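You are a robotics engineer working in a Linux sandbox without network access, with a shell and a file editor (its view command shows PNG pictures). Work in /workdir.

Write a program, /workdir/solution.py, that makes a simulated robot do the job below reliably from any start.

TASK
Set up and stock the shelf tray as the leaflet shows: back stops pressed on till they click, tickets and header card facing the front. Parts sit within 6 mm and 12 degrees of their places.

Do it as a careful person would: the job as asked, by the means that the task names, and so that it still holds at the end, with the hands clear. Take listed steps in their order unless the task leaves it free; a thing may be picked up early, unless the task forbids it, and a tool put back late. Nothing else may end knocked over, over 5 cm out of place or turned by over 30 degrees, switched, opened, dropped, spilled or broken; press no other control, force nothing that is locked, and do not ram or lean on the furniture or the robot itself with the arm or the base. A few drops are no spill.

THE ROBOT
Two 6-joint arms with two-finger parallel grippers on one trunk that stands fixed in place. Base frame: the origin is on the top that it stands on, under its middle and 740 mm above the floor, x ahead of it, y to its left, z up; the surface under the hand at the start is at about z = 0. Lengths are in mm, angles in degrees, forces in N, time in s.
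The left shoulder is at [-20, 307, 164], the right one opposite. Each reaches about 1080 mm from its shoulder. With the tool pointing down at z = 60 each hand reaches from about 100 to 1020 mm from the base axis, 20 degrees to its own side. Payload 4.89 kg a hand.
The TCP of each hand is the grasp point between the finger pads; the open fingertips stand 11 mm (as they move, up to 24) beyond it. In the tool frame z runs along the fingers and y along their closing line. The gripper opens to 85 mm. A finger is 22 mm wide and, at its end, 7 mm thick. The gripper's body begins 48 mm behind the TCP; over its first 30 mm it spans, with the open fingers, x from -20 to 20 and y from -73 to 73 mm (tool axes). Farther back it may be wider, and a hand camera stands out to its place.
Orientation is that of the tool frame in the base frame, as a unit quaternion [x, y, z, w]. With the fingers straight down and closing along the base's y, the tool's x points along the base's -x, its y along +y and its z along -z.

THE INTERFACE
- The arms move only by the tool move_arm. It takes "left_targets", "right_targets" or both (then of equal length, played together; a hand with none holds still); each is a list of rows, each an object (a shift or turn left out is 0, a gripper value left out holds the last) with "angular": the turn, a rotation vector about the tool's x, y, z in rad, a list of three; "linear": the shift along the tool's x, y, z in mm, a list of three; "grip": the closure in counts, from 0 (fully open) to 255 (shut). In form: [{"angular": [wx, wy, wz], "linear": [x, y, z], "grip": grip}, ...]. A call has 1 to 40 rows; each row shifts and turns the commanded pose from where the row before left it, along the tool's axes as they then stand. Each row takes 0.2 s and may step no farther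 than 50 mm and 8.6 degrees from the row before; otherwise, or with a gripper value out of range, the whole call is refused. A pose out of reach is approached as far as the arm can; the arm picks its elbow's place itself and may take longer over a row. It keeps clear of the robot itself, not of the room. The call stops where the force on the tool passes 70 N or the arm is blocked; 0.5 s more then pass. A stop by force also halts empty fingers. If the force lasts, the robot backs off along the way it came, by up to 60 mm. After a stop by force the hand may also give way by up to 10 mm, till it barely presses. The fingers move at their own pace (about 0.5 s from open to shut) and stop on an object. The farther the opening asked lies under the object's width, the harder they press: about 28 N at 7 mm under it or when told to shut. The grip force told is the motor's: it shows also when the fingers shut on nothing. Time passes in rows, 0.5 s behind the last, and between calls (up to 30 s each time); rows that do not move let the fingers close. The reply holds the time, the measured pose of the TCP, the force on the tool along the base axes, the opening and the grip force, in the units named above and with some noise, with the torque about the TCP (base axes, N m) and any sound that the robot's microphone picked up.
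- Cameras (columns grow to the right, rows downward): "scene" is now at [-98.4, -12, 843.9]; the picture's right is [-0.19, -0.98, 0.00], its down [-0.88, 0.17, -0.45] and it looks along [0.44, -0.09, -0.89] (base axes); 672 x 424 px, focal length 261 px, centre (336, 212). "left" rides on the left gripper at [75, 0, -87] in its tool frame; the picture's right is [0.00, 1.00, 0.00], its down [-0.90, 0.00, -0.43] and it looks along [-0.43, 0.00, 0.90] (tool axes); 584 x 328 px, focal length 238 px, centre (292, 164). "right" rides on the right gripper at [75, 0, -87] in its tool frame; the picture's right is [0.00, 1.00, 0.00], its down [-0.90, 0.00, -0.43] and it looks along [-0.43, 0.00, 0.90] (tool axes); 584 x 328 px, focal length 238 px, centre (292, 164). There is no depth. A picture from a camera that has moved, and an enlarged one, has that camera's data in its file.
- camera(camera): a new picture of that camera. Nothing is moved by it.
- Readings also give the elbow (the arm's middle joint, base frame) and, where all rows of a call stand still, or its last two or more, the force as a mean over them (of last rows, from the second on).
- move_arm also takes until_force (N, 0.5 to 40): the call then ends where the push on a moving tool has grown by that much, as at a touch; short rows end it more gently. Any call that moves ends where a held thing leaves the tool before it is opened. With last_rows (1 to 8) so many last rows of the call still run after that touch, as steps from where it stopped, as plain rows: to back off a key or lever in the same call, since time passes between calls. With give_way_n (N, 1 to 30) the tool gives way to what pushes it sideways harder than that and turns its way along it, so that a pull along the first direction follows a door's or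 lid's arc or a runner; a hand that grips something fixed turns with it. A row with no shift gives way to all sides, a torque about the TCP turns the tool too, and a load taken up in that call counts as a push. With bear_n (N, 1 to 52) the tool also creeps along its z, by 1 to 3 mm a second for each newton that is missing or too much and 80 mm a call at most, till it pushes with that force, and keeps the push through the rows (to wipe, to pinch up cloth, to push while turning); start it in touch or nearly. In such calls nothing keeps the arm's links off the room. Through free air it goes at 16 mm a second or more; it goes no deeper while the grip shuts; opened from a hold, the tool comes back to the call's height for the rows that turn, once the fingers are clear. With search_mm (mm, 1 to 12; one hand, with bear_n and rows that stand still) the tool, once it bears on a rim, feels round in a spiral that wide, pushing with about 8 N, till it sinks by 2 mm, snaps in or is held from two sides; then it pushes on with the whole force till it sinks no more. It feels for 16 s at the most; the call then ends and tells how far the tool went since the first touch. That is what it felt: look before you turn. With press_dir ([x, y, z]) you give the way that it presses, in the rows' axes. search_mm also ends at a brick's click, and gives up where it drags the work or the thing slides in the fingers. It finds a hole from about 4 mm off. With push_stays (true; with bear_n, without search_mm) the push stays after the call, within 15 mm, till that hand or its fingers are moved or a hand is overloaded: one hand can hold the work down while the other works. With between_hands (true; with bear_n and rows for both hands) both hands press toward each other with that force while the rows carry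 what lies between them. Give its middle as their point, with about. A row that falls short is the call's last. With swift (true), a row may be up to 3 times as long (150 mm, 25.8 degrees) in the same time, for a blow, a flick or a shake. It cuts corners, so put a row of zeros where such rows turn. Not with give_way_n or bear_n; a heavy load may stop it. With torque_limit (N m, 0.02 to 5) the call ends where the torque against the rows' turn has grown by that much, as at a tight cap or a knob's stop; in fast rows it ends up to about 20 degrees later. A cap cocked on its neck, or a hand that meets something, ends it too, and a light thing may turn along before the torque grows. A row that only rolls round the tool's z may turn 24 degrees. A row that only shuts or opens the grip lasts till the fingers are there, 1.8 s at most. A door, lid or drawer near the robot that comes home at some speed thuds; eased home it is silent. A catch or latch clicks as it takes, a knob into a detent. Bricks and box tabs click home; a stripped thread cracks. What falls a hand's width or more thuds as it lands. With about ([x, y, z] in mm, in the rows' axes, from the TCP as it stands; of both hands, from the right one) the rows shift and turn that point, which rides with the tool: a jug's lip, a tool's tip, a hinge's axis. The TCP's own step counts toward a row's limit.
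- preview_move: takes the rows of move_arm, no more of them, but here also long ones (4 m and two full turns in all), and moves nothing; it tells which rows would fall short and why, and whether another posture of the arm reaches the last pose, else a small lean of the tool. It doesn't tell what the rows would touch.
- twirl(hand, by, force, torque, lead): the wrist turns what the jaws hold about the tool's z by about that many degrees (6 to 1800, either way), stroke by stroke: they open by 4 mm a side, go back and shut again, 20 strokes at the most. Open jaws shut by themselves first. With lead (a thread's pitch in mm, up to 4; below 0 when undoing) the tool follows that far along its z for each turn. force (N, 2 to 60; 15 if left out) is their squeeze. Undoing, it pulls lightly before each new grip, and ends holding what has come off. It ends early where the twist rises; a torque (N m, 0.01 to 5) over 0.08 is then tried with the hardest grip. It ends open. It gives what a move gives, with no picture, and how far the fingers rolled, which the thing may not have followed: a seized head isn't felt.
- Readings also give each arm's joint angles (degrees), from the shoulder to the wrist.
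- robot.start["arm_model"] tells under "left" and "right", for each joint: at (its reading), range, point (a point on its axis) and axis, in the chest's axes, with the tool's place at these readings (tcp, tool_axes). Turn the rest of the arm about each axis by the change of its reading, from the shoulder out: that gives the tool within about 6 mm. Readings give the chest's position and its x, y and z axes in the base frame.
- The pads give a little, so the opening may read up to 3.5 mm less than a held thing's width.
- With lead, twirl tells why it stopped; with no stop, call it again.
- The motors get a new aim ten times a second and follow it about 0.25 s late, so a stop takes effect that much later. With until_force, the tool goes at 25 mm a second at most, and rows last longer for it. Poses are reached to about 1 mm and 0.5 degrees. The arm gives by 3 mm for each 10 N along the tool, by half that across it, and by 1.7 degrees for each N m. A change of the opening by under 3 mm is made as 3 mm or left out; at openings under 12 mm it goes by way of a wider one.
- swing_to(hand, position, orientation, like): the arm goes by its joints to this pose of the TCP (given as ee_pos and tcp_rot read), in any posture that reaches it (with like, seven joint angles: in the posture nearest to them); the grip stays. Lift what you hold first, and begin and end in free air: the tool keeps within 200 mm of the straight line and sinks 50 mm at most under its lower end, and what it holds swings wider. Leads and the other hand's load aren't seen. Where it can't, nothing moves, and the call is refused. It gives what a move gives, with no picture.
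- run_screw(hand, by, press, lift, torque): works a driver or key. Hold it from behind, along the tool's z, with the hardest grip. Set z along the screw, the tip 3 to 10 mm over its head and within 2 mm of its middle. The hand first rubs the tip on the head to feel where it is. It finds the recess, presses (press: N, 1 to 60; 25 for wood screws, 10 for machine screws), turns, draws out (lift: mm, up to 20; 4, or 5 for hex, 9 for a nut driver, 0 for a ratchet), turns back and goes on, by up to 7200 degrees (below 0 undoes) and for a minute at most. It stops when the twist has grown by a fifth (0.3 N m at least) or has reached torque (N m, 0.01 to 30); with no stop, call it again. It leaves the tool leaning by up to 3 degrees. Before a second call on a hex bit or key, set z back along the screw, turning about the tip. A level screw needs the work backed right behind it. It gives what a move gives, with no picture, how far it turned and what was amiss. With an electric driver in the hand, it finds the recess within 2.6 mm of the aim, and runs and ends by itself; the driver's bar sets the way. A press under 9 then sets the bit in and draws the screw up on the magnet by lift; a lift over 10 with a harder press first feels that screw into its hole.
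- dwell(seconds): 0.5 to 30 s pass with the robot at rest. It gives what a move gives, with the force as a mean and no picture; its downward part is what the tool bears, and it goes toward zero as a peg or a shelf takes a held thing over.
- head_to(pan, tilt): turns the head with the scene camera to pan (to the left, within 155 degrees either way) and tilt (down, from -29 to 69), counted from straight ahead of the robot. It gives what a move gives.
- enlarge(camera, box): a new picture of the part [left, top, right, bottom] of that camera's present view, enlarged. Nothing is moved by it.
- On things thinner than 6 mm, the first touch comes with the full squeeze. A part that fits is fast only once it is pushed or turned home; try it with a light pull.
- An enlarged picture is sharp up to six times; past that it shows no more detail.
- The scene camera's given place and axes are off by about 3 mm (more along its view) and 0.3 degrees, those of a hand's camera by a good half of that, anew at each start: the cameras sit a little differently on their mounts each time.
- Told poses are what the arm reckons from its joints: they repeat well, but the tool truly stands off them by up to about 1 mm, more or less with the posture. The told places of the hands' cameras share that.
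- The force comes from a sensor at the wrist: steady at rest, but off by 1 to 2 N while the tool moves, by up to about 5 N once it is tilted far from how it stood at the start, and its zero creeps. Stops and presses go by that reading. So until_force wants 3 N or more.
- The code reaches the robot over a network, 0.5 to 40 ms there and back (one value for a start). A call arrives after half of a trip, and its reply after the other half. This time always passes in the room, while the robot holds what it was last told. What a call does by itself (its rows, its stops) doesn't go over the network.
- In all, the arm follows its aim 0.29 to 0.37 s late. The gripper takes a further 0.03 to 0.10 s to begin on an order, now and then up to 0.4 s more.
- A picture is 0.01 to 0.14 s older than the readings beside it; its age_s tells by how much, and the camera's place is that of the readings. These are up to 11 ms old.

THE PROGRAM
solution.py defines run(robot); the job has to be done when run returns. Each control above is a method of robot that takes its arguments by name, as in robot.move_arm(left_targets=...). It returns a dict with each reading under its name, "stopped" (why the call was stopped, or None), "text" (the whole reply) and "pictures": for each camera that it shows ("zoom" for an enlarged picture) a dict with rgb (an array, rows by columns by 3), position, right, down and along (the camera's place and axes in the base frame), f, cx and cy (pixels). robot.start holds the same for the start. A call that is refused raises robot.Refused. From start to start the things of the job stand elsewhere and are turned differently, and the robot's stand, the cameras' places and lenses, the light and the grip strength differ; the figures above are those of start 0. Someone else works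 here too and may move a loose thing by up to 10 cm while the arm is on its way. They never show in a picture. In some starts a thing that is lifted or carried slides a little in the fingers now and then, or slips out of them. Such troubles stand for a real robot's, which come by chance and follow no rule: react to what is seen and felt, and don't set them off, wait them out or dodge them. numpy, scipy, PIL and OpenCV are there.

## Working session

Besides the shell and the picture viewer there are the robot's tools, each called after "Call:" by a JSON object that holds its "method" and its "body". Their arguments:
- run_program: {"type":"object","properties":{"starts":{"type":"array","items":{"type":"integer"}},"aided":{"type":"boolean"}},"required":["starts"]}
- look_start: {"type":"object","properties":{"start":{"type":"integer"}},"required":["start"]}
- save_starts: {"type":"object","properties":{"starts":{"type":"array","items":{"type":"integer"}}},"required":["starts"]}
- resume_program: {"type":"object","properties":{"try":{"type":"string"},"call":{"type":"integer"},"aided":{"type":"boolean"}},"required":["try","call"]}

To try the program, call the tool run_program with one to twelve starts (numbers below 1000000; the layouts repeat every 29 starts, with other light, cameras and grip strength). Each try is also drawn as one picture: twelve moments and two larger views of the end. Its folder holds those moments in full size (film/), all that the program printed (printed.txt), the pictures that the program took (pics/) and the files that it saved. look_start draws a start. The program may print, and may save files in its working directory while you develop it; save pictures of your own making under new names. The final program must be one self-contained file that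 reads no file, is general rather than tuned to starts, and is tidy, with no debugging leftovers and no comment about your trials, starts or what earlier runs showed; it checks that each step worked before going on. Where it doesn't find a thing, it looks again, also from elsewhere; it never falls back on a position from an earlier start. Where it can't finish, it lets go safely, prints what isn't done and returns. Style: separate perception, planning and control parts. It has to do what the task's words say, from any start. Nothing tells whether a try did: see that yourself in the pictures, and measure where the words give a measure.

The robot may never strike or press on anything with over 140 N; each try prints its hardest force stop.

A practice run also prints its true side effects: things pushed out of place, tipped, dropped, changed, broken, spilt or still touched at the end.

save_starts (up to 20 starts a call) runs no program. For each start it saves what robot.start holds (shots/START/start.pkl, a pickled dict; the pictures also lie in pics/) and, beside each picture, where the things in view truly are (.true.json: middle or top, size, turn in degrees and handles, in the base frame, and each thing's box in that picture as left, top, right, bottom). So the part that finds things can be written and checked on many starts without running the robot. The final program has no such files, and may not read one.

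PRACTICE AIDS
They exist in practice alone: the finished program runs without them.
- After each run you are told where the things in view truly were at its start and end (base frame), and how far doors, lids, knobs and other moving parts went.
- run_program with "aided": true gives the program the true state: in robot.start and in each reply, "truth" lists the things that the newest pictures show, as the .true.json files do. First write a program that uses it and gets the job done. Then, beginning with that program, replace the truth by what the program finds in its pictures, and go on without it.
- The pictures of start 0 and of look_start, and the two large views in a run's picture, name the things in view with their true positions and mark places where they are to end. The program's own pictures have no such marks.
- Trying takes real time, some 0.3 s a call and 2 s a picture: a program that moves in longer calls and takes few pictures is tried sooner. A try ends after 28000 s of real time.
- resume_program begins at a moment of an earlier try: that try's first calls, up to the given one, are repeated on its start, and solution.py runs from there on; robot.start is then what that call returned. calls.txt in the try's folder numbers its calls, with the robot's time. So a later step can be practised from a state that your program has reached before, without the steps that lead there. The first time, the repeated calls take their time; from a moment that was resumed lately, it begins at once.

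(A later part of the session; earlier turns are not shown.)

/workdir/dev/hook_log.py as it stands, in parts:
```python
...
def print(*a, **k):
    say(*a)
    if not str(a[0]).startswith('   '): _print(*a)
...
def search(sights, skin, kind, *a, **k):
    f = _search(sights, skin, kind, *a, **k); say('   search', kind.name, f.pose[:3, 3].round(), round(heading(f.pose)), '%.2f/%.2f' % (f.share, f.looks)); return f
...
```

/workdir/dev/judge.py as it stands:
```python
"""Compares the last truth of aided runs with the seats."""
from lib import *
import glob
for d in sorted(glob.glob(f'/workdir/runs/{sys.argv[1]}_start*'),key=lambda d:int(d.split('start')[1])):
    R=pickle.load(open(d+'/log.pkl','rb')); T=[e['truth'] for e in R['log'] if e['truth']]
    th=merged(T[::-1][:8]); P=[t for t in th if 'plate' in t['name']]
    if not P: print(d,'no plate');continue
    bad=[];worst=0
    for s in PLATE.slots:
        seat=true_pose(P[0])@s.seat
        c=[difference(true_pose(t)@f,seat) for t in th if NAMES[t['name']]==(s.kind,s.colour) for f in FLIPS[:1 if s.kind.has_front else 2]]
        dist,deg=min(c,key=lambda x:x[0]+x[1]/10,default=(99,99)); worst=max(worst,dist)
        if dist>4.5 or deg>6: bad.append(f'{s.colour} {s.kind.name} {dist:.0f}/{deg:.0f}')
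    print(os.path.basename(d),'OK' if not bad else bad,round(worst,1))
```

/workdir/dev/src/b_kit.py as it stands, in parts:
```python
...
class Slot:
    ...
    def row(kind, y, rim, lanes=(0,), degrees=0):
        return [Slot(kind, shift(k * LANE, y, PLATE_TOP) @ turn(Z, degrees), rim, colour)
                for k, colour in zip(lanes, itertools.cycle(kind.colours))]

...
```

Call:
{"method": "run_program", "body": {"starts": [159,160,162,163,164,165,166,167,169,170], "aided": true}}

```text
start 159: the program ran to its end; ended at 1030 s after 368 calls; force stops 0; side effects: none; picture: runs/037_start159/film.png
truly, at the start (base frame, mm): shelf tray plate middle [328.0, 100.0, 18.0], turned -90.0 degrees; lane divider middle [261.0, 294.0, 36.0], turned -8.0 degrees; lane divider middle [265.0, 328.0, 36.0], turned -8.0 degrees; lane divider middle [270.0, 362.0, 36.0], turned -8.0 degrees; lane divider middle [275.0, 395.0, 36.0], turned -8.0 degrees; front fence middle [473.0, 84.0, 26.0], turned -87.0 degrees; header card middle [450.0, -217.0, 73.0], turned -90.0 degrees; mini liner carton middle [359.0, -170.0, 44.0], turned -81.0 degrees; purple price ticket middle [266.0, -247.0, 24.0], turned -93.0 degrees; cotton swab carton middle [83.0, -83.0, 44.0], turned 178.0 degrees; green price ticket middle [274.0, -97.0, 24.0], turned -93.0 degrees; fabric plaster carton middle [631.0, -126.0, 44.0], turned -8.0 degrees; red price ticket middle [270.0, -172.0, 24.0], turned -93.0 degrees; back stop middle [265.0, 503.0, 8.0], turned 31.0 degrees; back stop middle [335.0, 492.0, 36.0], turned -87.0 degrees; shelf tray leaflet middle [618.0, 156.0, 133.0], turned -90.0 degrees
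truly, at the end (base frame, mm): shelf tray plate middle [328.0, 100.0, 18.0], turned -90.0 degrees; lane divider middle [336.0, 211.0, 40.0], turned 0.0 degrees; lane divider middle [335.0, 137.0, 40.0], turned 0.0 degrees; lane divider middle [336.0, 63.0, 40.0], turned 0.0 degrees; lane divider middle [336.0, -11.0, 40.0], turned 0.0 degrees; front fence middle [266.0, 101.0, 30.0], turned -90.0 degrees; header card middle [411.0, 100.0, 77.0], turned -90.0 degrees; mini liner carton middle [295.0, 175.0, 56.0], turned -90.0 degrees; purple price ticket middle [242.0, 175.0, 28.0], turned -89.0 degrees; cotton swab carton middle [294.0, 101.0, 56.0], turned 90.0 degrees; green price ticket middle [242.0, 99.0, 28.0], turned -90.0 degrees; fabric plaster carton middle [294.0, 26.0, 56.0], turned 90.0 degrees; red price ticket middle [242.0, 27.0, 28.0], turned -91.0 degrees; back stop middle [328.0, 26.0, 48.0], turned 90.0 degrees; back stop middle [328.0, 100.0, 48.0], turned 90.0 degrees; back stop middle [328.0, 174.0, 48.0], turned -90.0 degrees
The tray is set up and stocked.

start 160: the program ran to its end; ended at 978 s after 351 calls; force stops 0; side effects: none; picture: runs/037_start160/film.png
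truly, at the start (base frame, mm): shelf tray plate middle [275.0, -67.0, 18.0], turned 8.0 degrees; lane divider middle [226.0, 112.0, 36.0], turned 7.0 degrees; lane divider middle [222.0, 146.0, 36.0], turned 7.0 degrees; lane divider middle [217.0, 180.0, 36.0], turned 7.0 degrees; lane divider middle [213.0, 213.0, 36.0], turned 7.0 degrees; front fence middle [474.0, -28.0, 26.0], turned -84.0 degrees; header card middle [469.0, -381.0, 73.0], turned -81.0 degrees; mini liner carton middle [60.0, -216.0, 44.0], turned 163.0 degrees; purple price ticket middle [252.0, -436.0, 24.0], turned -92.0 degrees; cotton swab carton middle [618.0, -342.0, 44.0], turned -171.0 degrees; green price ticket middle [257.0, -286.0, 24.0], turned -92.0 degrees; fabric plaster carton middle [375.0, -342.0, 44.0], turned -91.0 degrees; red price ticket middle [254.0, -361.0, 24.0], turned -92.0 degrees; back stop middle [347.0, 187.0, 36.0], turned -113.0 degrees; back stop middle [215.0, 293.0, 36.0], turned -76.0 degrees; back stop middle [341.0, 320.0, 8.0], turned 63.0 degrees
truly, at the end (base frame, mm): shelf tray plate middle [275.0, -67.0, 18.0], turned 8.0 degrees; lane divider middle [384.0, -43.0, 40.0], turned -82.0 degrees; lane divider middle [311.0, -54.0, 40.0], turned -82.0 degrees; lane divider middle [238.0, -64.0, 40.0], turned -82.0 degrees; lane divider middle [164.0, -75.0, 40.0], turned -82.0 degrees; front fence middle [284.0, -129.0, 30.0], turned 8.0 degrees; header card middle [264.0, 16.0, 77.0], turned 8.0 degrees; mini liner carton middle [204.0, -109.0, 56.0], turned -172.0 degrees; purple price ticket middle [213.0, -162.0, 28.0], turned 8.0 degrees; cotton swab carton middle [280.0, -99.0, 56.0], turned -172.0 degrees; green price ticket middle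 [287.0, -152.0, 28.0], turned 8.0 degrees; fabric plaster carton middle [352.0, -88.0, 56.0], turned -172.0 degrees; red price ticket middle [361.0, -142.0, 28.0], turned 8.0 degrees; back stop middle [202.0, -77.0, 48.0], turned -172.0 degrees; back stop middle [275.0, -67.0, 48.0], turned 8.0 degrees; back stop middle [348.0, -56.0, 48.0], turned 8.0 degrees
The tray is set up and stocked.

start 162: the program ran to its end; ended at 1083 s after 398 calls; force stops 0; side effects: none; picture: runs/037_start162/film.png
truly, at the start (base frame, mm): shelf tray plate middle [309.0, -28.0, 18.0], turned 92.0 degrees; lane divider middle [395.0, 181.0, 36.0], turned -17.0 degrees; lane divider middle [405.0, 213.0, 36.0], turned -17.0 degrees; lane divider middle [415.0, 246.0, 36.0], turned -17.0 degrees; lane divider middle [425.0, 278.0, 36.0], turned -17.0 degrees; front fence middle [473.0, -6.0, 26.0], turned -99.0 degrees; header card middle [539.0, -287.0, 73.0], turned -120.0 degrees; mini liner carton middle [187.0, -371.0, 44.0], turned 174.0 degrees; purple price ticket middle [269.0, -374.0, 24.0], turned -91.0 degrees; cotton swab carton middle [401.0, -451.0, 44.0], turned 99.0 degrees; green price ticket middle [272.0, -225.0, 24.0], turned -91.0 degrees; fabric plaster carton middle [342.0, -277.0, 44.0], turned -171.0 degrees; red price ticket middle [270.0, -299.0, 24.0], turned -91.0 degrees; back stop middle [229.0, 411.0, 8.0], turned -131.0 degrees; back stop middle [194.0, 323.0, 36.0], turned -117.0 degrees; back stop middle [453.0, 416.0, 36.0], turned -50.0 degrees
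truly, at the end (base frame, mm): shelf tray plate middle [309.0, -28.0, 18.0], turned 92.0 degrees; lane divider middle [305.0, -139.0, 40.0], turned 2.0 degrees; lane divider middle [302.0, -65.0, 40.0], turned 2.0 degrees; lane divider middle [300.0, 9.0, 40.0], turned 2.0 degrees; lane divider middle [298.0, 83.0, 40.0], turned 2.0 degrees; front fence middle [372.0, -27.0, 30.0], turned -88.0 degrees; header card middle [226.0, -30.0, 77.0], turned 92.0 degrees; mini liner carton middle [343.0, -100.0, 56.0], turned -88.0 degrees; purple price ticket middle [397.0, -99.0, 28.0], turned 92.0 degrees; cotton swab carton middle [341.0, -27.0, 56.0], turned 92.0 degrees; green price ticket middle [394.0, -26.0, 28.0], turned 92.0 degrees; fabric plaster carton middle [339.0, 48.0, 56.0], turned -88.0 degrees; red price ticket middle [392.0, 49.0, 28.0], turned 92.0 degrees; back stop middle [307.0, 46.0, 48.0], turned 92.0 degrees; back stop middle [309.0, -28.0, 48.0], turned -88.0 degrees; back stop middle [311.0, -102.0, 48.0], turned -88.0 degrees
The tray is set up and stocked.

start 163: the program ran to its end; ended at 1039 s after 377 calls; force stops 0; side effects: none; picture: runs/037_start163/film.png
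truly, at the start (base frame, mm): shelf tray plate middle [328.0, 0.0, 18.0], turned -90.0 degrees; lane divider middle [340.0, 181.0, 36.0], turned -1.0 degrees; lane divider middle [340.0, 215.0, 36.0], turned -1.0 degrees; lane divider middle [341.0, 249.0, 36.0], turned -1.0 degrees; lane divider middle [342.0, 283.0, 36.0], turned -1.0 degrees; front fence middle [463.0, -17.0, 26.0], turned -91.0 degrees; header card middle [477.0, -297.0, 73.0], turned -108.0 degrees; mini liner carton middle [355.0, -262.0, 44.0], turned 163.0 degrees; cotton swab carton middle [394.0, -491.0, 44.0], turned -103.0 degrees; green price ticket middle [269.0, -259.0, 24.0], turned -105.0 degrees; fabric plaster carton middle [171.0, -138.0, 44.0], turned 145.0 degrees; red price ticket middle [249.0, -331.0, 24.0], turned -105.0 degrees; back stop middle [145.0, 280.0, 8.0], turned -46.0 degrees; back stop middle [387.0, 343.0, 36.0], turned -110.0 degrees; shelf tray leaflet middle [637.0, 66.0, 133.0], turned -84.0 degrees; card holder middle [477.0, -297.0, 20.0], turned -108.0 degrees
truly, at the end (base frame, mm): shelf tray plate middle [328.0, 0.0, 18.0], turned -90.0 degrees; lane divider middle [337.0, -111.0, 40.0], turned 0.0 degrees; lane divider middle [337.0, -37.0, 40.0], turned 0.0 degrees; lane divider middle [337.0, 37.0, 40.0], turned 0.0 degrees; lane divider middle [337.0, 110.0, 40.0], turned 0.0 degrees; front fence middle [266.0, 0.0, 30.0], turned -90.0 degrees; header card middle [411.0, 0.0, 77.0], turned -90.0 degrees; mini liner carton middle [295.0, 74.0, 56.0], turned 90.0 degrees; purple price ticket middle [242.0, 74.0, 28.0], turned -90.0 degrees; cotton swab carton middle [295.0, 0.0, 56.0], turned -90.0 degrees; green price ticket middle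 [242.0, 0.0, 28.0], turned -90.0 degrees; fabric plaster carton middle [294.0, -72.0, 56.0], turned 90.0 degrees; red price ticket middle [242.0, -74.0, 28.0], turned -91.0 degrees; back stop middle [328.0, -74.0, 48.0], turned 90.0 degrees; back stop middle [328.0, 0.0, 48.0], turned -90.0 degrees; back stop middle [328.0, 74.0, 48.0], turned -90.0 degrees
Setback: the back stop slipped out of the fingers.
Setback: the divider slipped out of the fingers.
The tray is set up and stocked.

start 164: the program ran to its end; ended at 1071 s after 367 calls; force stops 0; side effects: none; picture: runs/037_start164/film.png
truly, at the start (base frame, mm): shelf tray plate middle [262.0, 182.0, 18.0], turned 80.0 degrees; lane divider middle [271.0, 403.0, 36.0], turned -23.0 degrees; lane divider middle [284.0, 434.0, 36.0], turned -23.0 degrees; lane divider middle [297.0, 465.0, 36.0], turned -23.0 degrees; lane divider middle [310.0, 497.0, 36.0], turned -23.0 degrees; front fence middle [483.0, 243.0, 26.0], turned -106.0 degrees; header card middle [518.0, -117.0, 73.0], turned -87.0 degrees; mini liner carton middle [378.0, -92.0, 44.0], turned 155.0 degrees; purple price ticket middle [265.0, -187.0, 24.0], turned -91.0 degrees; cotton swab carton middle [237.0, -281.0, 44.0], turned 42.0 degrees; green price ticket middle [268.0, -37.0, 24.0], turned -91.0 degrees; fabric plaster carton middle [177.0, -136.0, 44.0], turned 161.0 degrees; red price ticket middle [267.0, -112.0, 24.0], turned -91.0 degrees; back stop middle [138.0, 580.0, 36.0], turned -87.0 degrees; back stop middle [349.0, 607.0, 36.0], turned -114.0 degrees; back stop middle [452.0, 514.0, 8.0], turned 148.0 degrees
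truly, at the end (base frame, mm): shelf tray plate middle [262.0, 182.0, 18.0], turned 80.0 degrees; lane divider middle [272.0, 293.0, 40.0], turned 170.0 degrees; lane divider middle [261.0, 220.0, 40.0], turned 170.0 degrees; lane divider middle [249.0, 147.0, 40.0], turned 170.0 degrees; lane divider middle [236.0, 74.0, 40.0], turned -10.0 degrees; front fence middle [324.0, 171.0, 30.0], turned -99.0 degrees; header card middle [180.0, 196.0, 77.0], turned 80.0 degrees; mini liner carton middle [284.0, 102.0, 56.0], turned 80.0 degrees; cotton swab carton middle [295.0, 177.0, 56.0], turned 80.0 degrees; green price ticket middle [347.0, 167.0, 28.0], turned 80.0 degrees; fabric plaster carton middle [308.0, 250.0, 56.0], turned 80.0 degrees; back stop middle [262.0, 182.0, 48.0], turned -100.0 degrees; back stop middle [250.0, 109.0, 48.0], turned -100.0 degrees; back stop middle [274.0, 255.0, 48.0], turned 80.0 degrees; ticket holder middle [267.0, -112.0, 10.0], turned -91.0 degrees; fence holder middle [483.0, 243.0, 10.0], turned -106.0 degrees
The tray is set up and stocked.

start 165: the program ran to its end; ended at 966 s after 365 calls; force stops 0; side effects: none; picture: runs/037_start165/film.png
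truly, at the start (base frame, mm): shelf tray plate middle [298.0, 49.0, 18.0], turned -10.0 degrees; lane divider middle [438.0, 287.0, 36.0], turned 18.0 degrees; lane divider middle [428.0, 320.0, 36.0], turned 18.0 degrees; lane divider middle [417.0, 352.0, 36.0], turned 18.0 degrees; lane divider middle [407.0, 384.0, 36.0], turned 18.0 degrees; front fence middle [518.0, 91.0, 26.0], turned -90.0 degrees; header card middle [407.0, -214.0, 73.0], turned -109.0 degrees; mini liner carton middle [347.0, -417.0, 44.0], turned -109.0 degrees; purple price ticket middle [277.0, -285.0, 24.0], turned -89.0 degrees; cotton swab carton middle [565.0, -213.0, 44.0], turned -179.0 degrees; green price ticket middle [276.0, -135.0, 24.0], turned -89.0 degrees; fabric plaster carton middle [91.0, -138.0, 44.0], turned -157.0 degrees; red price ticket middle [276.0, -210.0, 24.0], turned -89.0 degrees; back stop middle [428.0, 520.0, 8.0], turned 105.0 degrees; shelf tray leaflet middle [674.0, 204.0, 133.0], turned -86.0 degrees; card holder middle [407.0, -214.0, 20.0], turned -109.0 degrees
truly, at the end (base frame, mm): shelf tray plate middle [298.0, 49.0, 18.0], turned -10.0 degrees; lane divider middle [408.0, 37.0, 40.0], turned 80.0 degrees; lane divider middle [336.0, 50.0, 40.0], turned 80.0 degrees; lane divider middle [263.0, 64.0, 40.0], turned 79.0 degrees; lane divider middle [190.0, 76.0, 40.0], turned 80.0 degrees; front fence middle [287.0, -13.0, 30.0], turned -10.0 degrees; header card middle [312.0, 131.0, 77.0], turned -11.0 degrees; mini liner carton middle [219.0, 29.0, 56.0], turned 170.0 degrees; purple price ticket middle [210.0, -22.0, 28.0], turned -10.0 degrees; cotton swab carton middle [292.0, 15.0, 56.0], turned 169.0 degrees; green price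 ticket middle [283.0, -36.0, 28.0], turned -10.0 degrees; fabric plaster carton middle [365.0, 3.0, 56.0], turned 169.0 degrees; red price ticket middle [356.0, -49.0, 28.0], turned -11.0 degrees; back stop middle [371.0, 36.0, 48.0], turned 170.0 degrees; back stop middle [225.0, 62.0, 48.0], turned -10.0 degrees; back stop middle [298.0, 49.0, 48.0], turned -10.0 degrees
The tray is set up and stocked.

start 166: the program ran to its end; ended at 1003 s after 374 calls; force stops 0; side effects: none; picture: runs/037_start166/film.png
truly, at the start (base frame, mm): shelf tray plate middle [328.0, 200.0, 18.0], turned -90.0 degrees; lane divider middle [402.0, 406.0, 36.0], turned 4.0 degrees; lane divider middle [400.0, 440.0, 36.0], turned 4.0 degrees; lane divider middle [397.0, 474.0, 36.0], turned 4.0 degrees; lane divider middle [395.0, 508.0, 36.0], turned 4.0 degrees; front fence middle [481.0, 225.0, 26.0], turned -96.0 degrees; header card middle [448.0, -173.0, 73.0], turned -80.0 degrees; mini liner carton middle [167.0, 112.0, 44.0], turned 157.0 degrees; purple price ticket middle [326.0, -183.0, 24.0], turned -74.0 degrees; cotton swab carton middle [229.0, -303.0, 44.0], turned 16.0 degrees; green price ticket middle [285.0, -39.0, 24.0], turned -74.0 degrees; fabric plaster carton middle [622.0, 19.0, 44.0], turned -16.0 degrees; red price ticket middle [306.0, -111.0, 24.0], turned -74.0 degrees; back stop middle [413.0, 585.0, 36.0], turned -93.0 degrees; divider holder middle [399.0, 457.0, 10.0], turned 4.0 degrees; shelf tray leaflet middle [661.0, 289.0, 133.0], turned -89.0 degrees
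truly, at the end (base frame, mm): shelf tray plate middle [328.0, 200.0, 18.0], turned -90.0 degrees; lane divider middle [336.0, 311.0, 40.0], turned 0.0 degrees; lane divider middle [336.0, 237.0, 40.0], turned 0.0 degrees; lane divider middle [337.0, 163.0, 40.0], turned 0.0 degrees; lane divider middle [336.0, 89.0, 40.0], turned 0.0 degrees; front fence middle [266.0, 201.0, 30.0], turned -90.0 degrees; header card middle [411.0, 200.0, 77.0], turned -90.0 degrees; mini liner carton middle [295.0, 274.0, 56.0], turned 90.0 degrees; purple price ticket middle [242.0, 274.0, 28.0], turned -90.0 degrees; cotton swab carton middle [294.0, 201.0, 56.0], turned -91.0 degrees; green price ticket middle [242.0, 199.0, 28.0], turned -90.0 degrees; fabric plaster carton middle [295.0, 127.0, 56.0], turned -90.0 degrees; red price ticket middle [242.0, 127.0, 28.0], turned -90.0 degrees; back stop middle [328.0, 126.0, 48.0], turned -90.0 degrees; back stop middle [328.0, 200.0, 48.0], turned -90.0 degrees; back stop middle [328.0, 274.0, 48.0], turned -90.0 degrees
The tray is set up and stocked.

start 167: the program ran to its end; ended at 1042 s after 390 calls; force stops 0; side effects: none; picture: runs/037_start167/film.png
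truly, at the start (base frame, mm): shelf tray plate middle [328.0, 0.0, 18.0], turned -90.0 degrees; lane divider middle [219.0, 194.0, 36.0], turned 8.0 degrees; lane divider middle [215.0, 228.0, 36.0], turned 8.0 degrees; lane divider middle [210.0, 262.0, 36.0], turned 8.0 degrees; lane divider middle [205.0, 295.0, 36.0], turned 8.0 degrees; front fence middle [472.0, -1.0, 26.0], turned -93.0 degrees; header card middle [452.0, -274.0, 73.0], turned -91.0 degrees; mini liner carton middle [323.0, -210.0, 44.0], turned 52.0 degrees; cotton swab carton middle [306.0, -459.0, 44.0], turned -46.0 degrees; green price ticket middle [188.0, -135.0, 24.0], turned -92.0 degrees; fabric plaster carton middle [556.0, -229.0, 44.0], turned 152.0 degrees; red price ticket middle [186.0, -210.0, 24.0], turned -92.0 degrees; back stop middle [332.0, 303.0, 36.0], turned -63.0 degrees; back stop middle [388.0, 415.0, 8.0], turned 28.0 degrees; back stop middle [555.0, 369.0, 8.0], turned -117.0 degrees; shelf tray leaflet middle [627.0, 79.0, 133.0], turned -88.0 degrees
truly, at the end (base frame, mm): shelf tray plate middle [328.0, 0.0, 18.0], turned -90.0 degrees; lane divider middle [336.0, 38.0, 40.0], turned 0.0 degrees; lane divider middle [336.0, 111.0, 40.0], turned 0.0 degrees; lane divider middle [336.0, -36.0, 40.0], turned 0.0 degrees; lane divider middle [337.0, -111.0, 40.0], turned 0.0 degrees; front fence middle [265.0, 0.0, 30.0], turned -90.0 degrees; header card middle [411.0, 0.0, 77.0], turned -90.0 degrees; mini liner carton middle [296.0, 74.0, 56.0], turned 90.0 degrees; purple price ticket middle [242.0, 75.0, 28.0], turned -90.0 degrees; cotton swab carton middle [294.0, 1.0, 56.0], turned -89.0 degrees; green price ticket middle [242.0, 1.0, 28.0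], turned -90.0 degrees; fabric plaster carton middle [294.0, -73.0, 56.0], turned -90.0 degrees; red price ticket middle [242.0, -74.0, 28.0], turned -90.0 degrees; back stop middle [328.0, 74.0, 48.0], turned -90.0 degrees; back stop middle [328.0, 0.0, 48.0], turned 90.0 degrees; back stop middle [328.0, -74.0, 48.0], turned 90.0 degrees
Setback: the fence slipped out of the fingers.
The tray is set up and stocked.

start 169: the program ran to its end; ended at 1204 s after 441 calls; force stops 0; side effects: none; picture: runs/037_start169/film.png
truly, at the start (base frame, mm): shelf tray plate middle [274.0, 64.0, 18.0], turned -178.0 degrees; lane divider middle [344.0, 228.0, 36.0], turned 11.0 degrees; lane divider middle [337.0, 261.0, 36.0], turned 11.0 degrees; lane divider middle [330.0, 294.0, 36.0], turned 11.0 degrees; lane divider middle [324.0, 328.0, 36.0], turned 11.0 degrees; front fence middle [478.0, 93.0, 26.0], turned -96.0 degrees; header card middle [380.0, -284.0, 73.0], turned -92.0 degrees; mini liner carton middle [412.0, -102.0, 44.0], turned -61.0 degrees; purple price ticket middle [235.0, -300.0, 24.0], turned -88.0 degrees; cotton swab carton middle [480.0, -392.0, 44.0], turned -7.0 degrees; green price ticket middle [231.0, -151.0, 24.0], turned -88.0 degrees; fabric plaster carton middle [516.0, -234.0, 44.0], turned 79.0 degrees; red price ticket middle [233.0, -226.0, 24.0], turned -88.0 degrees; back stop middle [212.0, 452.0, 8.0], turned 98.0 degrees; back stop middle [305.0, 471.0, 36.0], turned -129.0 degrees; back stop middle [490.0, 304.0, 36.0], turned -110.0 degrees
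truly, at the end (base frame, mm): shelf tray plate middle [274.0, 64.0, 18.0], turned -178.0 degrees; lane divider middle [385.0, 61.0, 40.0], turned 92.0 degrees; lane divider middle [163.0, 52.0, 40.0], turned -88.0 degrees; lane divider middle [237.0, 55.0, 40.0], turned -88.0 degrees; lane divider middle [311.0, 58.0, 40.0], turned -88.0 degrees; front fence middle [271.0, 127.0, 30.0], turned -178.0 degrees; header card middle [277.0, -19.0, 77.0], turned -178.0 degrees; mini liner carton middle [347.0, 101.0, 56.0], turned 2.0 degrees; purple price ticket middle [344.0, 153.0, 28.0], turned -178.0 degrees; cotton swab carton middle [273.0, 97.0, 56.0], turned 2.0 degrees; green price ticket middle [271.0, 150.0, 28.0], turned -178.0 degrees; fabric plaster carton middle [198.0, 95.0, 56.0], turned 2.0 degrees; red price ticket middle [196.0, 147.0, 28.0], turned -178.0 degrees; back stop middle [274.0, 64.0, 48.0], turned -177.0 degrees; back stop middle [348.0, 67.0, 48.0], turned -178.0 degrees; back stop middle [200.0, 61.0, 48.0], turned -177.0 degrees
Setback: the back stop slipped out of the fingers.
Setback: the divider slipped out of the fingers.
The tray is set up and stocked.

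start 170: the program ran to its end; ended at 1442 s after 490 calls; force stops 0; side effects: none; picture: runs/037_start170/film.png
truly, at the start (base frame, mm): shelf tray plate middle [258.0, -97.0, 18.0], turned -82.0 degrees; lane divider middle [256.0, 98.0, 36.0], turned -2.0 degrees; lane divider middle [258.0, 132.0, 36.0], turned -2.0 degrees; lane divider middle [259.0, 165.0, 36.0], turned -2.0 degrees; lane divider middle [261.0, 199.0, 36.0], turned -2.0 degrees; front fence middle [477.0, -91.0, 26.0], turned -93.0 degrees; header card middle [610.0, -278.0, 73.0], turned -122.0 degrees; mini liner carton middle [299.0, -609.0, 44.0], turned 122.0 degrees; cotton swab carton middle [420.0, -464.0, 44.0], turned 35.0 degrees; green price ticket middle [198.0, -327.0, 24.0], turned -97.0 degrees; fabric plaster carton middle [348.0, -344.0, 44.0], turned -139.0 degrees; back stop middle [142.0, 234.0, 36.0], turned -96.0 degrees; back stop middle [273.0, 262.0, 36.0], turned -98.0 degrees; back stop middle [462.0, 228.0, 8.0], turned 102.0 degrees; shelf tray leaflet middle [646.0, 68.0, 133.0], turned -83.0 degrees; fence holder middle [477.0, -91.0, 10.0], turned -93.0 degrees
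truly, at the end (base frame, mm): shelf tray plate middle [258.0, -97.0, 18.0], turned -82.0 degrees; lane divider middle [261.0, -59.0, 40.0], turned 8.0 degrees; lane divider middle [271.0, -132.0, 40.0], turned 8.0 degrees; lane divider middle [281.0, -206.0, 40.0], turned 8.0 degrees; lane divider middle [250.0, 14.0, 40.0], turned 8.0 degrees; front fence middle [196.0, -106.0, 30.0], turned -82.0 degrees; header card middle [338.0, -85.0, 77.0], turned -82.0 degrees; mini liner carton middle [214.0, -28.0, 56.0], turned 98.0 degrees; purple price ticket middle [163.0, -35.0, 28.0], turned -82.0 degrees; cotton swab carton middle [225.0, -101.0, 56.0], turned 98.0 degrees; green price ticket middle [172.0, -110.0, 28.0], turned -82.0 degrees; fabric plaster carton middle [235.0, -174.0, 56.0], turned -82.0 degrees; red price ticket middle [183.0, -182.0, 28.0], turned -82.0 degrees; back stop middle [258.0, -97.0, 48.0], turned -82.0 degrees; back stop middle [247.0, -24.0, 48.0], turned -82.0 degrees; back stop middle [268.0, -170.0, 48.0], turned 98.0 degrees
Setback: the red ticket slipped out of the fingers.
Setback: the header card wasn't where it had been.
The tray is set up and stocked.
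```

```bash
cd /workdir; mkdir -p dev/snap; cp -r dev/src dev/snap/v037; python3 dev/judge.py 037 2>&1 | tail -12 | cut -c1-200; grep -n "wasn't where" -B12 -A22 runs/037_start170/trace.txt | cut -c1-170
```

```text
037_start159 OK 1.6
037_start160 OK 2.4
037_start162 OK 1.8
037_start163 OK 2.3
037_start164 OK 2.7
037_start165 OK 1.5
037_start166 OK 1.4
037_start167 OK 1.5
037_start169 OK 1.7
037_start170 OK 3.2
593-   fit measure<size_up<pick<carry_out header card [337.3 -85.5  91.2] -81.79 moved [-0.8 -4.7] 0.3 sup 0.23 289 [0.28 0.27 0.29]
594-#467 t1372 l travel<look_from<look_at<look_round<find_again<retry<size_up [201.5, 127.0, 686.5] F[0.4, 0.8, 0.2] T[-0.11, 0.04, 0.0] g16.1/0.0  
595-#468 t1377 r travel<look_from<look_at<look_round<find_again<retry<size_up [378.6, -24.4, 219.9] F[-0.1, -1.4, -0.3] T[0.22, 0.01, 0.01] g84.8/0.0  
596-#470 t1382 r travel<look_from<look_at<look_round<find_again<retry<size_up [270.2, -85.8, 219.8] F[0.1, -1.3, -1.2] T[0.21, 0.03, 0.0] g84.8/0.0  
597-#472 t1387 r travel<look_from<look_at<look_round<find_again<retry<size_up [377.4, -147.7, 219.7] F[-0.9, -1.1, -1.2] T[0.16, -0.1, 0.0] g84.8/0.0  
598-   fit measure<measure_round<find_again<retry<size_up<pick<carry_out plate [257.1 -97.1   0. ] -82.04 moved [-0.6 -1.6] 0.0 sup 0.61 2269 [0.12 0.11 0.07]
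599-   fit measure<measure_round<find_again<retry<size_up<pick<carry_out fence holder [476.5 -91.2   0. ] 86.76 moved [1.7 0.4] -0.3 sup 0.44 642 [0.43 0.2  0.16]
600-   search header card [  22. -429.    2.] 78 1.00/0.05
601-#475 t1396 r travel<look_from<look_at<pin_down<find_again<retry<size_up [384.4, -86.7, 169.8] F[-0.6, -1.6, -0.7] T[0.24, -0.07, 0.01] g84.8/0.0  
602-#477 t1401 r travel<look_from<look_at<pin_down<find_again<retry<size_up [312.3, -127.9, 210.2] F[-0.6, -0.3, -0.7] T[0.07, -0.06, 0.0] g84.8/0.1  
603-#479 t1406 r travel<look_from<look_at<pin_down<find_again<retry<size_up [328.2, -39.9, 170.0] F[-0.5, -1.4, -1.3] T[0.22, -0.06, 0.0] g84.8/0.1  
604-   fallen header card 3 [336.5 -86.   77. ] up [-0. -0.  1.] head -82 plate sup 0.46
605:Setback: the header card wasn't where it had been.
606-#481 t1414 r travel<look_from<inspect [200.4, -126.8, 686.7] F[-0.8, -1.3, -0.8] T[0.22, -0.08, 0.0] g84.8/0.0  
607-#482 t1420 l travel<look_from<inspect [308.5, -129.7, 199.5] F[-0.1, 1.6, 1.2] T[-0.23, -0.01, 0.02] g85.3/0.1  
608-#484 t1427 l travel<look_from<inspect [204.3, -63.8, 201.0] F[0.7, 0.3, 0.3] T[-0.05, 0.09, 0.02] g85.3/0.1  
609-   fit measure<inspect plate [258.  -96.9   0. ] -81.92 moved [-0.   0.9] 0.1 sup 0.74 1223 [0.15 0.12 0.08]
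610-#486 t1432 l travel<look_from<inspect [202.0, 126.8, 686.8] F[-0.3, 1.3, 0.3] T[-0.18, -0.03, -0.01] g85.3/0.0  
611-#487 t1436 r travel<look_from<inspect [216.9, -142.9, 199.9] F[-0.1, -1.2, -0.7] T[0.2, 0.01, 0.01] g84.8/0.0  
612-#489 t1442 r travel<look_from<inspect [299.7, -84.3, 200.2] F[-1.0, -1.4, -0.7] T[0.21, -0.13, -0.01] g84.8/0.1  
613-   fit measure<inspect plate [258.2 -97.4   0. ] -81.95 moved [0.5 0.1] -0.0 sup 0.75 1250 [0.14 0.13 0.09]
614-   fit registered<inspect plate [255.9 -97.3   0. ] -81.82 moved [-0.5 -2.3] 0.1 sup 0.76 504 [0.2  0.21 0.15]
615-   fit registered<inspect plate [257.8 -96.9   0. ] -81.92 moved [-0.6 -0.4] 0.0 sup 0.77 729 [0.22 0.15 0.1 ]
616-   fit registered<inspect plate [258.  -97.3   0. ] -81.92 moved [-0.1 -0.2] 0.0 sup 0.78 741 [0.22 0.15 0.1 ]
617-   fit registered<inspect plate [256.  -97.7   0. ] -81.97 moved [-0.  -2.2] -0.0 sup 0.78 505 [0.19 0.19 0.15]
618-The tray is set up and stocked.
```

```bash
cd /workdir; sed -n 566,592p runs/037_start170/trace.txt | cut -c1-190; cat dev/src/e_track.py
```

```text
   fit measure<inspect plate [258.  -96.9   0. ] -81.91 moved [-0.4  0.4] 0.0 sup 0.73 1298 [0.15 0.12 0.08]
#446 t1300 l travel<look_from<inspect [201.1, 128.4, 685.7] F[0.3, 1.2, 0.5] T[-0.17, 0.03, 0.01] g85.3/0.1  
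#447 t1306 r travel<look_from<inspect [300.4, -84.9, 200.0] F[-0.2, -1.1, -0.2] T[0.19, -0.01, 0.01] g84.8/0.0  
#449 t1313 r travel<look_from<inspect [216.6, -143.2, 199.7] F[-0.1, -1.2, -0.4] T[0.2, 0.01, 0.02] g84.8/0.0  
   fit measure<inspect plate [258.1 -97.2   0. ] -81.99 moved [0.3 0.1] -0.1 sup 0.73 1268 [0.14 0.12 0.09]
   fit registered<inspect plate [255.8 -97.2   0. ] -81.78 moved [-0.2 -2.3] 0.2 sup 0.73 522 [0.2  0.21 0.16]
   fit registered<inspect plate [257.8 -97.    0. ] -81.92 moved [-0.2 -0.2] 0.1 sup 0.77 771 [0.22 0.14 0.1 ]
   fit registered<inspect plate [256.  -97.5   0. ] -81.98 moved [-0.  -2.1] 0.0 sup 0.73 527 [0.19 0.2  0.15]
   fit registered<inspect plate [257.9 -97.2   0. ] -81.94 moved [-0.  -0.2] 0.1 sup 0.78 786 [0.21 0.14 0.1 ]
#451 t1318 r travel<look_from<inspect [199.0, -125.7, 685.9] F[-0.1, -1.1, 0.0] T[0.18, 0.01, 0.0] g84.8/0.0  
#452 t1324 l travel<look_from<inspect [310.5, -131.4, 200.3] F[0.3, 0.7, 0.9] T[-0.09, 0.05, 0.03] g85.3/0.1  
#454 t1330 l travel<look_from<inspect [205.8, -63.4, 200.3] F[0.9, 0.8, 0.4] T[-0.1, 0.13, 0.02] g85.3/0.1  
   fit measure<inspect plate [258.1 -97.    0. ] -81.92 moved [-0.2  0. ] 0.1 sup 0.74 1297 [0.15 0.12 0.08]
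#456 t1336 l travel<look_from<inspect [203.2, 128.3, 686.1] F[0.7, 1.1, 0.3] T[-0.16, 0.09, 0.0] g85.3/0.0  
#457 t1342 r travel<look_from<inspect [301.1, -85.0, 201.1] F[0.0, -1.5, -0.3] T[0.24, 0.02, 0.02] g84.8/0.0  
#459 t1349 r travel<look_from<inspect [216.7, -142.6, 199.7] F[-0.5, -1.0, -0.5] T[0.16, -0.05, 0.01] g84.8/0.0  
   fit measure<inspect plate [258.1 -97.3   0. ] -81.97 moved [ 0.3 -0. ] -0.0 sup 0.74 1277 [0.14 0.12 0.09]
   fit registered<inspect plate [255.9 -97.5   0. ] -81.78 moved [-0.1 -2.2] 0.2 sup 0.73 520 [0.2  0.21 0.15]
   fit registered<inspect plate [257.9 -96.9   0. ] -81.92 moved [-0.4 -0.2] 0.0 sup 0.78 772 [0.22 0.14 0.1 ]
   fit registered<inspect plate [256.  -97.5   0. ] -81.97 moved [-0.  -2.1] -0.0 sup 0.74 528 [0.19 0.2  0.15]
   fit registered<inspect plate [257.9 -97.4   0. ] -81.91 moved [ 0.1 -0.2] 0.1 sup 0.78 783 [0.21 0.14 0.1 ]
== CARRY (after #460) header card left left cost 1.4 from [341. -85.  91.] to [341.3 -85.5  77. ] -82 plate grasp [ 0.  0. 61.] [ 0.  0. -1.] 4.0
#461 t1356 r travel<look_from<face_views<pick<carry_out [199.5, -126.4, 686.0] F[0.2, -0.7, -0.8] T[0.11, 0.05, -0.01] g84.8/0.0  
#462 t1363 l travel<look_from<face_views<pick<carry_out [145.8, -113.2, 292.7] F[0.4, 1.0, 0.9] T[-0.15, 0.04, 0.03] g85.3/0.0  
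#464 t1367 l travel<pick<carry_out [340.4, -85.9, 242.4] F[0.3, 1.1, 0.9] T[-0.16, 0.03, 0.02] g16.1/0.0  
   fit measure<measure_round<size_up<pick<carry_out plate [258.8 -97.4   0. ] -82.07 moved [0.2 0.7] -0.1 sup 0.74 522 [0.22 0.24 0.17]
   fit size_up<pick<carry_out header card [337.  -86.3  91.2] -81.82 moved [ 0. -5.] 0.2 sup 0.37 86 [7.  0.3 0.3]


def anyhow(shift_by, turn_by):
    """The freedoms of a part that leans on others."""
    return np.diag([shift_by] * 3 + [turn_by] * 3)


def in_slot(kind, shift_by):
    """The freedoms of a flat part that a slot holds upright."""
    degrees = min(12, np.degrees(2 * shift_by / kind.shape.size[0]))
    return [(shift_by, 0, 0, 0, 0, 0), (0, 0, shift_by, 0, 0, 0), (0, 0, 0, 0, degrees, 0)]


def free_seats(world, part):
    """Wherever the part may have dropped in. A back stop sits only where it was pressed on."""
    return [Spot(carrier.pose @ slot.seat, carrier, slot) for carrier in world.things for slot in carrier.kind.slots
            if slot is part.slot or slot.kind is part.kind is not STOP and not world.sitting_in(slot)]


def search_fallen(views, world, part):
    """By its colour, the likeliest pose of a part that may lie or lean anyhow near where it last was."""
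    sights, skin = [Sight(view, world, [part]) for view in views], skin_of(part.kind, (part.colour,))
    shape, spans = part.kind.shape, part.position[:2, None] + (-280, 280)
    random, size, count = np.random.default_rng(0), shape.size.max(), 20000
    spots = np.array([spot for z in (8, 35, 70) for spot in hot_spots(sights, (part.colour,), spans, z, size, 4)])
    poses = np.tile(np.eye(4), (count, 1, 1))
    angles = random.normal(size=(count, 3)) * (999, 10 if part.kind.is_long else 999, 999)
    poses[:, :3, :3] = Rotation.from_euler("ZYX", angles, degrees=True).as_matrix()
    poses[:, :3, 3] = random.choice(spots, count) + random.normal(0, size / 8, (count, 3))
    poses[:, 2, 3] = random.exponential(10, count) - (poses[:, 2, :3] @ shape.corners.T).min(1)
    starts = [*poses[np.argsort(-merit(sights, skin.thinned(), poses))[:40]], part.pose,
              search(sights, skin, part.kind, spans).pose] + [seat.pose for seat in free_seats(world, part)]

    def score(poses):
        sunk = np.maximum(-(poses[:, 2, :3] @ shape.corners.T + poses[:, 2, 3:]).min(1) - 1, 0)
        return merit(sights, skin, poses) - sunk * skin.area / 20

    best = climb(score, np.array(starts), anyhow(size / 16, 8), 24)[0]
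    return climb(score, np.array([best @ flip for flip in FLIPS]), anyhow(size / 24, 5), 24, keep=4)[0]


def fit_part(views, world, part, pose, freedoms, pivot=None, reach=5):
    return fit_outline(views, part.kind.shape, pose, freedoms, reach, world.obstacles(part), edge_paints(part), pivot)


def registered(views, world):
    """The views that show the plate, each set off so that it shows it just where it is thought to be."""
    fits = [refine([view], world, world.plate, 4) for view in views]
    for view, fit in zip(views, fits):
        view.pose = world.plate.pose @ inverse(fit.pose) @ view.pose
    return [view for view, fit in zip(views, fits) if fit.support > 0.3]


def fit_seated(views, world, part):
    """Fits a part in the tray: at its seat, unless the edges clearly show it riding up in its slot."""
    seat = min(world.seats(part.slot), key=lambda seat: difference(seat, part.pose)[1])
    if not part.slot.rim:
        return fit_part(views, world, part, seat, on_table(5, 8), reach=9)
    home = fit_part(views, world, part, seat, in_slot(part.kind, 1), seat, 2)
    raised = fit_part(views, world, part, seat @ shift(z=5), in_slot(part.kind, 6), seat, 12)
    return raised if raised.support > home.support + 0.06 and raised.pose[2, 3] > seat[2, 3] else home


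def fit_lodged(views, world, part):
    """The best fit of a part that has caught with one end in its slot."""
    seat, length = part.carrier.pose @ part.slot.seat, part.kind.shape.size[0]
    starts = [seat @ shift(x, 0, up + length / 2 * abs(np.sin(np.radians(degrees)))) @ turn(Y, degrees)
              for x in (-20, -10, 0, 10, 20) for up in (0, 10) for degrees in np.linspace(-1, 1, 5) * min(2400 / length, 30)]
    return max((fit_part(views, world, part, start, in_slot(part.kind, 6), start, 12) for start in starts),
               key=lambda fit: fit.support * fit.count)


def likely_poses(views, world, part):
    """Where a lost part may be, in a slot or anyhow; the poses that the most edges bear out come first."""
    near = [view for view in views if view.lens.trust == 1] or views
    fits = [fit_part(near, world, part, seat.pose, on_table(3, 2)) for seat in free_seats(world, part)]
    fits += [fit_lodged(near, world, part)] if part.slot and part.slot.rim else []
    fits = [fit for fit in fits if fit.support > 0.35]
    fits.append(fit_part(near, world, part, search_fallen(views, world, part), anyhow(3, 3)))
    return [fit.pose for fit in sorted(fits, key=lambda fit: -fit.support * fit.count)]


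def levelled(pose, like):
    """The pose with the tilt and height of another, or None if they differ much."""
    axis = np.cross(like[2, :3], pose[2, :3])
    degrees = np.degrees(np.arctan2(np.linalg.norm(axis), like[2, :3] @ pose[2, :3]))
    if degrees < 4 and abs(pose[2, 3] - like[2, 3]) < 3:
        return shift(z=like[2, 3] - pose[2, 3]) @ pose @ turn(unit(axis), degrees)
    return None


def least_moved(kind, pose, last):
    """Of the poses that look alike, the one that a part most likely took if it toppled over its foot."""
    def effort(pose):
        feet = apply(pose, -kind.height / 2 * Z) - apply(last, -kind.height / 2 * Z)
        return np.linalg.norm(feet[:2]) + difference(pose, last)[1] / 10 - 20 * pose[2, 2]

    return min((pose @ flip for flip in FLIPS[:2 if kind in (STOP, DIVIDER) else 4]), key=effort)


def fit_fallen(views, world, part, pose):
    """Fits a part to the edges in close views: the spot where it rests, and how well they bear that out."""
    def fitted(pose, freedoms):
        return fit_part(views, world, part, pose, freedoms)

    offsets = [np.zeros(6), *np.random.default_rng(0).normal(0, 5.5, (20, 6))]
    starts = [pose @ nudge(offset) @ flip for offset in offsets for flip in (FLIPS[::2] if part.kind is DIVIDER else FLIPS[:1])]
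    fit = max((fitted(fitted(start, anyhow(3, 3)).pose, anyhow(1.5, 1.5)) for start in starts),
              key=lambda fit: fit.support * np.sqrt(fit.count))
    seats = [seat for seat in free_seats(world, part) if difference(seat.pose, fit.pose)[0] < 6]
    levels = (levelled(fit.pose, rest @ flip) for rest in [seat.pose for seat in seats] or part.kind.rests for flip in FLIPS)
    fit = next((fitted(level, on_table(2, 2)) for level in levels if level is not None), fit)
    spot = seats[0] if seats else Spot(fit.pose)
    spot.pose = least_moved(part.kind, fit.pose, part.pose)
    return spot, fit.support


def lettered(rows):
    """Whether brightness goes up and down along a row."""
    trend = np.polynomial.polynomial.polyfit(np.arange(rows.shape[1]), rows.T, 2)
    return (rows - np.polynomial.polynomial.polyval(np.arange(rows.shape[1]), trend)).std(1).max() > 0.045


def dark_foot(rows):
    return rows[0].mean() < rows[-1].mean() - 0.15


def pale_foot(rows):
    return rows[0].mean() > rows[-1].mean() + 0.25


# What is printed on a part: a test, the face (turned so far from the front) and the patch on it (x0, x1, z0, z1).
PRINTS = {
    TICKET: [(lettered, 0, patch) for patch in ((-20, -8, 9, 13), (8, 20, 9, 13), (-12, 12, -1, 1))],
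    HEADER: [(pale_foot, 0, (x, x + 50, -12, 58)) for x in (-80, -25, 30)],
    CARTON: [(dark_foot, degrees, (-14, 14, -40, 40)) for degrees in (0, 90, 180, 270)],
}


def print_votes(view, others, kind, pose):
    """How many printed patches the view shows as they should be at this pose, less those that it shows otherwise."""
    votes = 0
    for test, degrees, (x0, x1, z0, z1) in PRINTS[kind]:
        face = pose @ turn(Z, degrees) @ shift(y=-kind.shape.size[int(degrees % 180 == 0)] / 2)
        xs, zs = np.meshgrid(np.linspace(x0, x1, 25), np.linspace(z0, z1, 7))
        points = apply(face, np.dstack([xs, 0 * xs, zs]))
        pixels, scale = view.project(points)
        corners = points[::3, ::6].reshape(-1, 3)
        if (unit(face[:3, 3] - view.eye) @ face[:3, 1] > 0.28 and scale.max() < (x1 - x0) / 15
                and view.shows(corners, -5).all() and not others.hide(corners, view.eye).any()):
            votes += 1 if test(sample(view.tones, pixels).mean(2)) else -1
    return votes


def orient_by_print(views, world, part):
    """Turns a part's pose the way that its print speaks for; tells by how many votes, or 0 if that is open."""
    flips = {TICKET: FLIPS, HEADER: FLIPS[:2], CARTON: FLIPS[::2]}[part.kind]
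    votes = [sum(print_votes(view, world.obstacles(part), part.kind, part.pose @ flip) for view in views) for flip in flips]
    part.pose = part.pose @ flips[np.argmax(votes)]
    return max(votes) - max(sorted(votes)[-2], 0) if max(votes) > 0 else 0
```

```bash
cd /workdir; python3 - <<'E'
import glob,re
for d in sorted(glob.glob('runs/0[23]*_start*/trace.txt')):
    L=open(d).read().split('\n')
    for i,l in enumerate(L):
        if 'slipped' in l and l.startswith('Setback'):
            mv=[x for x in L[:i] if x.startswith('#')]
            c=[x for x in L[:i] if x.startswith('== CARRY')]
            if not c: continue
            fr=re.search(r'from (\[.*?\]) to (\[.*?\])',c[-1])
            m=re.search(r'#\d+ t\d+ . (\S+) (\[.*?\])',mv[-1]); row=re.search(r'row (\d+)',mv[-1])
            nxt=next((x for x in L[i:] if 'fallen' in x),'')
            print(d[5:-10].replace('_start',':'),l[13:-28],fr.group(1),m.group(1)[:12],m.group(2),row and row.group(1),'->',re.sub(r'.*?\[','[',nxt,1)[:52])
E
```

```text
020:1 back stop [445. 490.  36.] feel<lower<p [303.0, -10.3, 141.1] 8 -> [302.7  -9.1  48.8] up [-0.    0.01  1.  ] head 175 
020:1 divider [224. 220.  35.] travel<put<c [236.7, 220.8, 172.8] 5 -> [223.1 218.   35.5] up [0. 0. 1.] head 17 divider ho
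020:4 purple carton [145.  55.  44.] travel<put<c [145.2, 55.7, 206.7] 6 -> [144.9  55.1  44. ] up [-0. -0.  1.] head -60 None s
021:1 back stop [292. 414.   8.] move_by<pick [287.2, 411.9, 56.6] 6 -> [292.7 418.7   7.8] up [-0.74 -0.67 -0.1 ] head -48 
021:1 back stop [497. 328.   8.] travel<put<c [467.9, 357.4, 208.6] 24 -> [317.5 375.3  21.6] up [-0.96 -0.27 -0.01] head 19 N
021:1 green carton [444. 246. 116.] feel<touch<t [447.9, 253.5, 110.6] None -> [445.6 253.2  44. ] up [-0.  0.  1.] head 180 None s
021:1 header card [ 602. -267.   73.] travel<put<c [584.2, -247.6, 244.9] 7 -> [ 639.6 -225.9    6.5] up [ 0.4   0.92 -0.05] head -
021:7 divider [403.  99.  35.] travel<put<c [414.0, 103.6, 175.2] 6 -> [403.  100.2  35.5] up [-0.  0.  1.] head 20 divider
024:16 back stop [124. 333.  36.] travel<put<c [132.1, 326.4, 169.4] 3 -> [126.  332.2  36. ] up [ 0. -0.  1.] head 39 None su
024:7 fence [ 495. -117.   26.] travel<put<c [467.2, -120.7, 161.7] 7 -> [ 490.5 -117.    25.8] up [-0.07  0.01  1.  ] head 8
028:10 divider [178. 184.  35.] move_by<pick [164.8, 178.1, 93.2] 6 -> [177.1 183.5  35.5] up [0. 0. 1.] head 21 divider ho
028:12 divider [267. 119.  35.] move_by<pick [252.7, 117.6, 92.5] 6 -> [265.1 118.7  35.5] up [ 0. -0.  1.] head 6 divider 
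028:12 purple ticket [ 278. -587.   24.] travel<put<c [376.3, -424.5, 170.6] 18 -> [ 361.9 -451.7    2. ] up [ 0.39 -0.92 -0.  ] head -
028:15 fence [476. -29.  26.] move_by<pick [475.0, -28.4, 81.5] 6 -> [474.4 -28.1  26. ] up [-0. -0.  1.] head 96 fence h
028:8 divider [418. 403.  35.] travel<put<c [334.4, 303.4, 169.9] 11 -> [393.9 323.3   2. ] up [ 0.29 -0.96  0.  ] head -163
028:8 red carton [368. -28.  44.] travel<put<c [364.3, -19.3, 206.7] 6 -> [362.8 -26.2  44. ] up [0. 0. 1.] head -163 None sup
030:64 green carton [ 581. -286.   44.] travel<put<c [521.7, -149.0, 211.8] 10 -> [ 553.7 -207.5   44. ] up [-0. -0.  1.] head -61 Non
031:71 back stop [300. 715.  36.] travel<put<c [379.3, 630.5, 175.2] 9 -> [324.4 694.3  36. ] up [-0. -0.  1.] head -117 None 
031:71 purple carton [369.   7.  44.] travel<put<c [366.2, 10.1, 203.7] 4 -> [366.   10.8  44. ] up [ 0. -0.  1.] head 176 None s
032:10 divider [139. 279.  35.] travel<put<c [124.1, 245.2, 277.2] 7 -> [105.4 289.4  14.4] up [ 0.94 -0.32  0.14] head 70 N
032:15 purple ticket [ 253. -436.   24.] travel<put<c [230.9, -218.9, 152.4] 18 -> [ 175.  -245.    15.6] up [-0.01 -0.    1.  ] head -
032:80 red carton [ 555. -232.   44.] travel<put<c [330.5, -83.3, 263.4] 22 -> [363.9 -66.5  78.2] up [-0.01  0.78  0.63] head -90 
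033:103 back stop [123. 334.  61.] travel<put<c [133.7, 323.8, 187.0] 4 -> [160.5 284.6   7.8] up [ 0.73 -0.68 -0.1 ] head 47 N
033:87 green carton [ 385. -250.   44.] travel<put<c [383.7, -251.5, 205.7] 6 -> [ 383.1 -250.4   44. ] up [ 0. -0.  1.] head 0 None 
035:114 red carton [ 583. -270.   44.] move_by<pick [583.0, -269.7, 125.6] 6 -> [ 582.2 -271.    44. ] up [-0. -0.  1.] head 17 None
035:116 green carton [ 385. -595.   44.] travel<put<c [390.6, -214.8, 197.7] 22 -> [ 388.8 -214.5   44. ] up [0. 0. 1.] head 0 None sup
035:119 back stop [420. 286.  36.] travel<put<c [378.6, 134.2, 178.9] 10 -> [408.4 214.   36. ] up [-0. -0.  1.] head -68 None s
036:147 divider [357. 269.  35.] move_by<pick [370.6, 270.0, 92.5] 6 -> [357.1 269.1  35.5] up [-0. -0.  1.] head 5 divider 
036:149 back stop [360. 505.   8.] move_by<pick [361.3, 504.7, 58.3] 6 -> [359.3 494.4   7.8] up [-0.87  0.48 -0.1 ] head -119
036:149 header card [ 492. -210.   73.] travel<put<c [494.0, -193.0, 244.9] 7 -> [ 515.6 -221.9   94. ] up [ 0.39 -0.17  0.91] head -
036:154 fence [ 494. -166.   26.] travel<put<c [486.4, -165.8, 161.4] 6 -> [ 492.1 -168.2   26. ] up [0. 0. 1.] head 88 fence h
036:154 header card [ 512. -425.   73.] travel<put<c [513.1, -417.0, 244.8] 6 -> [ 435.8 -441.8    6.6] up [-0.98 -0.2  -0.07] head -
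037:163 back stop [146. 281.   8.] travel<put<c [200.8, 258.5, 151.0] 12 -> [217.6 241.5   7.8] up [ 0.06 -0.99 -0.1 ] head 3 No
037:163 divider [341. 181.  35.] feel<touch<t [351.3, -112.1, 119.9] 10 -> [ 337.3 -110.7   39.5] up [-0. -0.  1.] head 180 pla
037:167 fence [473.  -1.  26.] move_by<pick [472.3, -0.7, 79.3] 6 -> [471.9  -1.   26. ] up [-0. -0.  1.] head 87 fence h
037:169 back stop [488. 304.  36.] travel<put<c [304.1, 80.3, 171.7] 16 -> [324.5  98.1  30.2] up [-1.   -0.01 -0.01] head 90 N
037:169 divider [330. 295.  35.] move_by<pick [343.5, 297.5, 93.7] 6 -> [331.4 295.5  35.5] up [0. 0. 1.] head -169 divider 
037:170 red ticket [ 189. -401.   24.] move_by<pick [191.6, -402.2, 75.6] 6 -> [ 188.  -400.8   24. ] up [-0. -0.  1.] head -97 tic<stdin>:12: DeprecationWarning: 'count' is passed as positional argument
```

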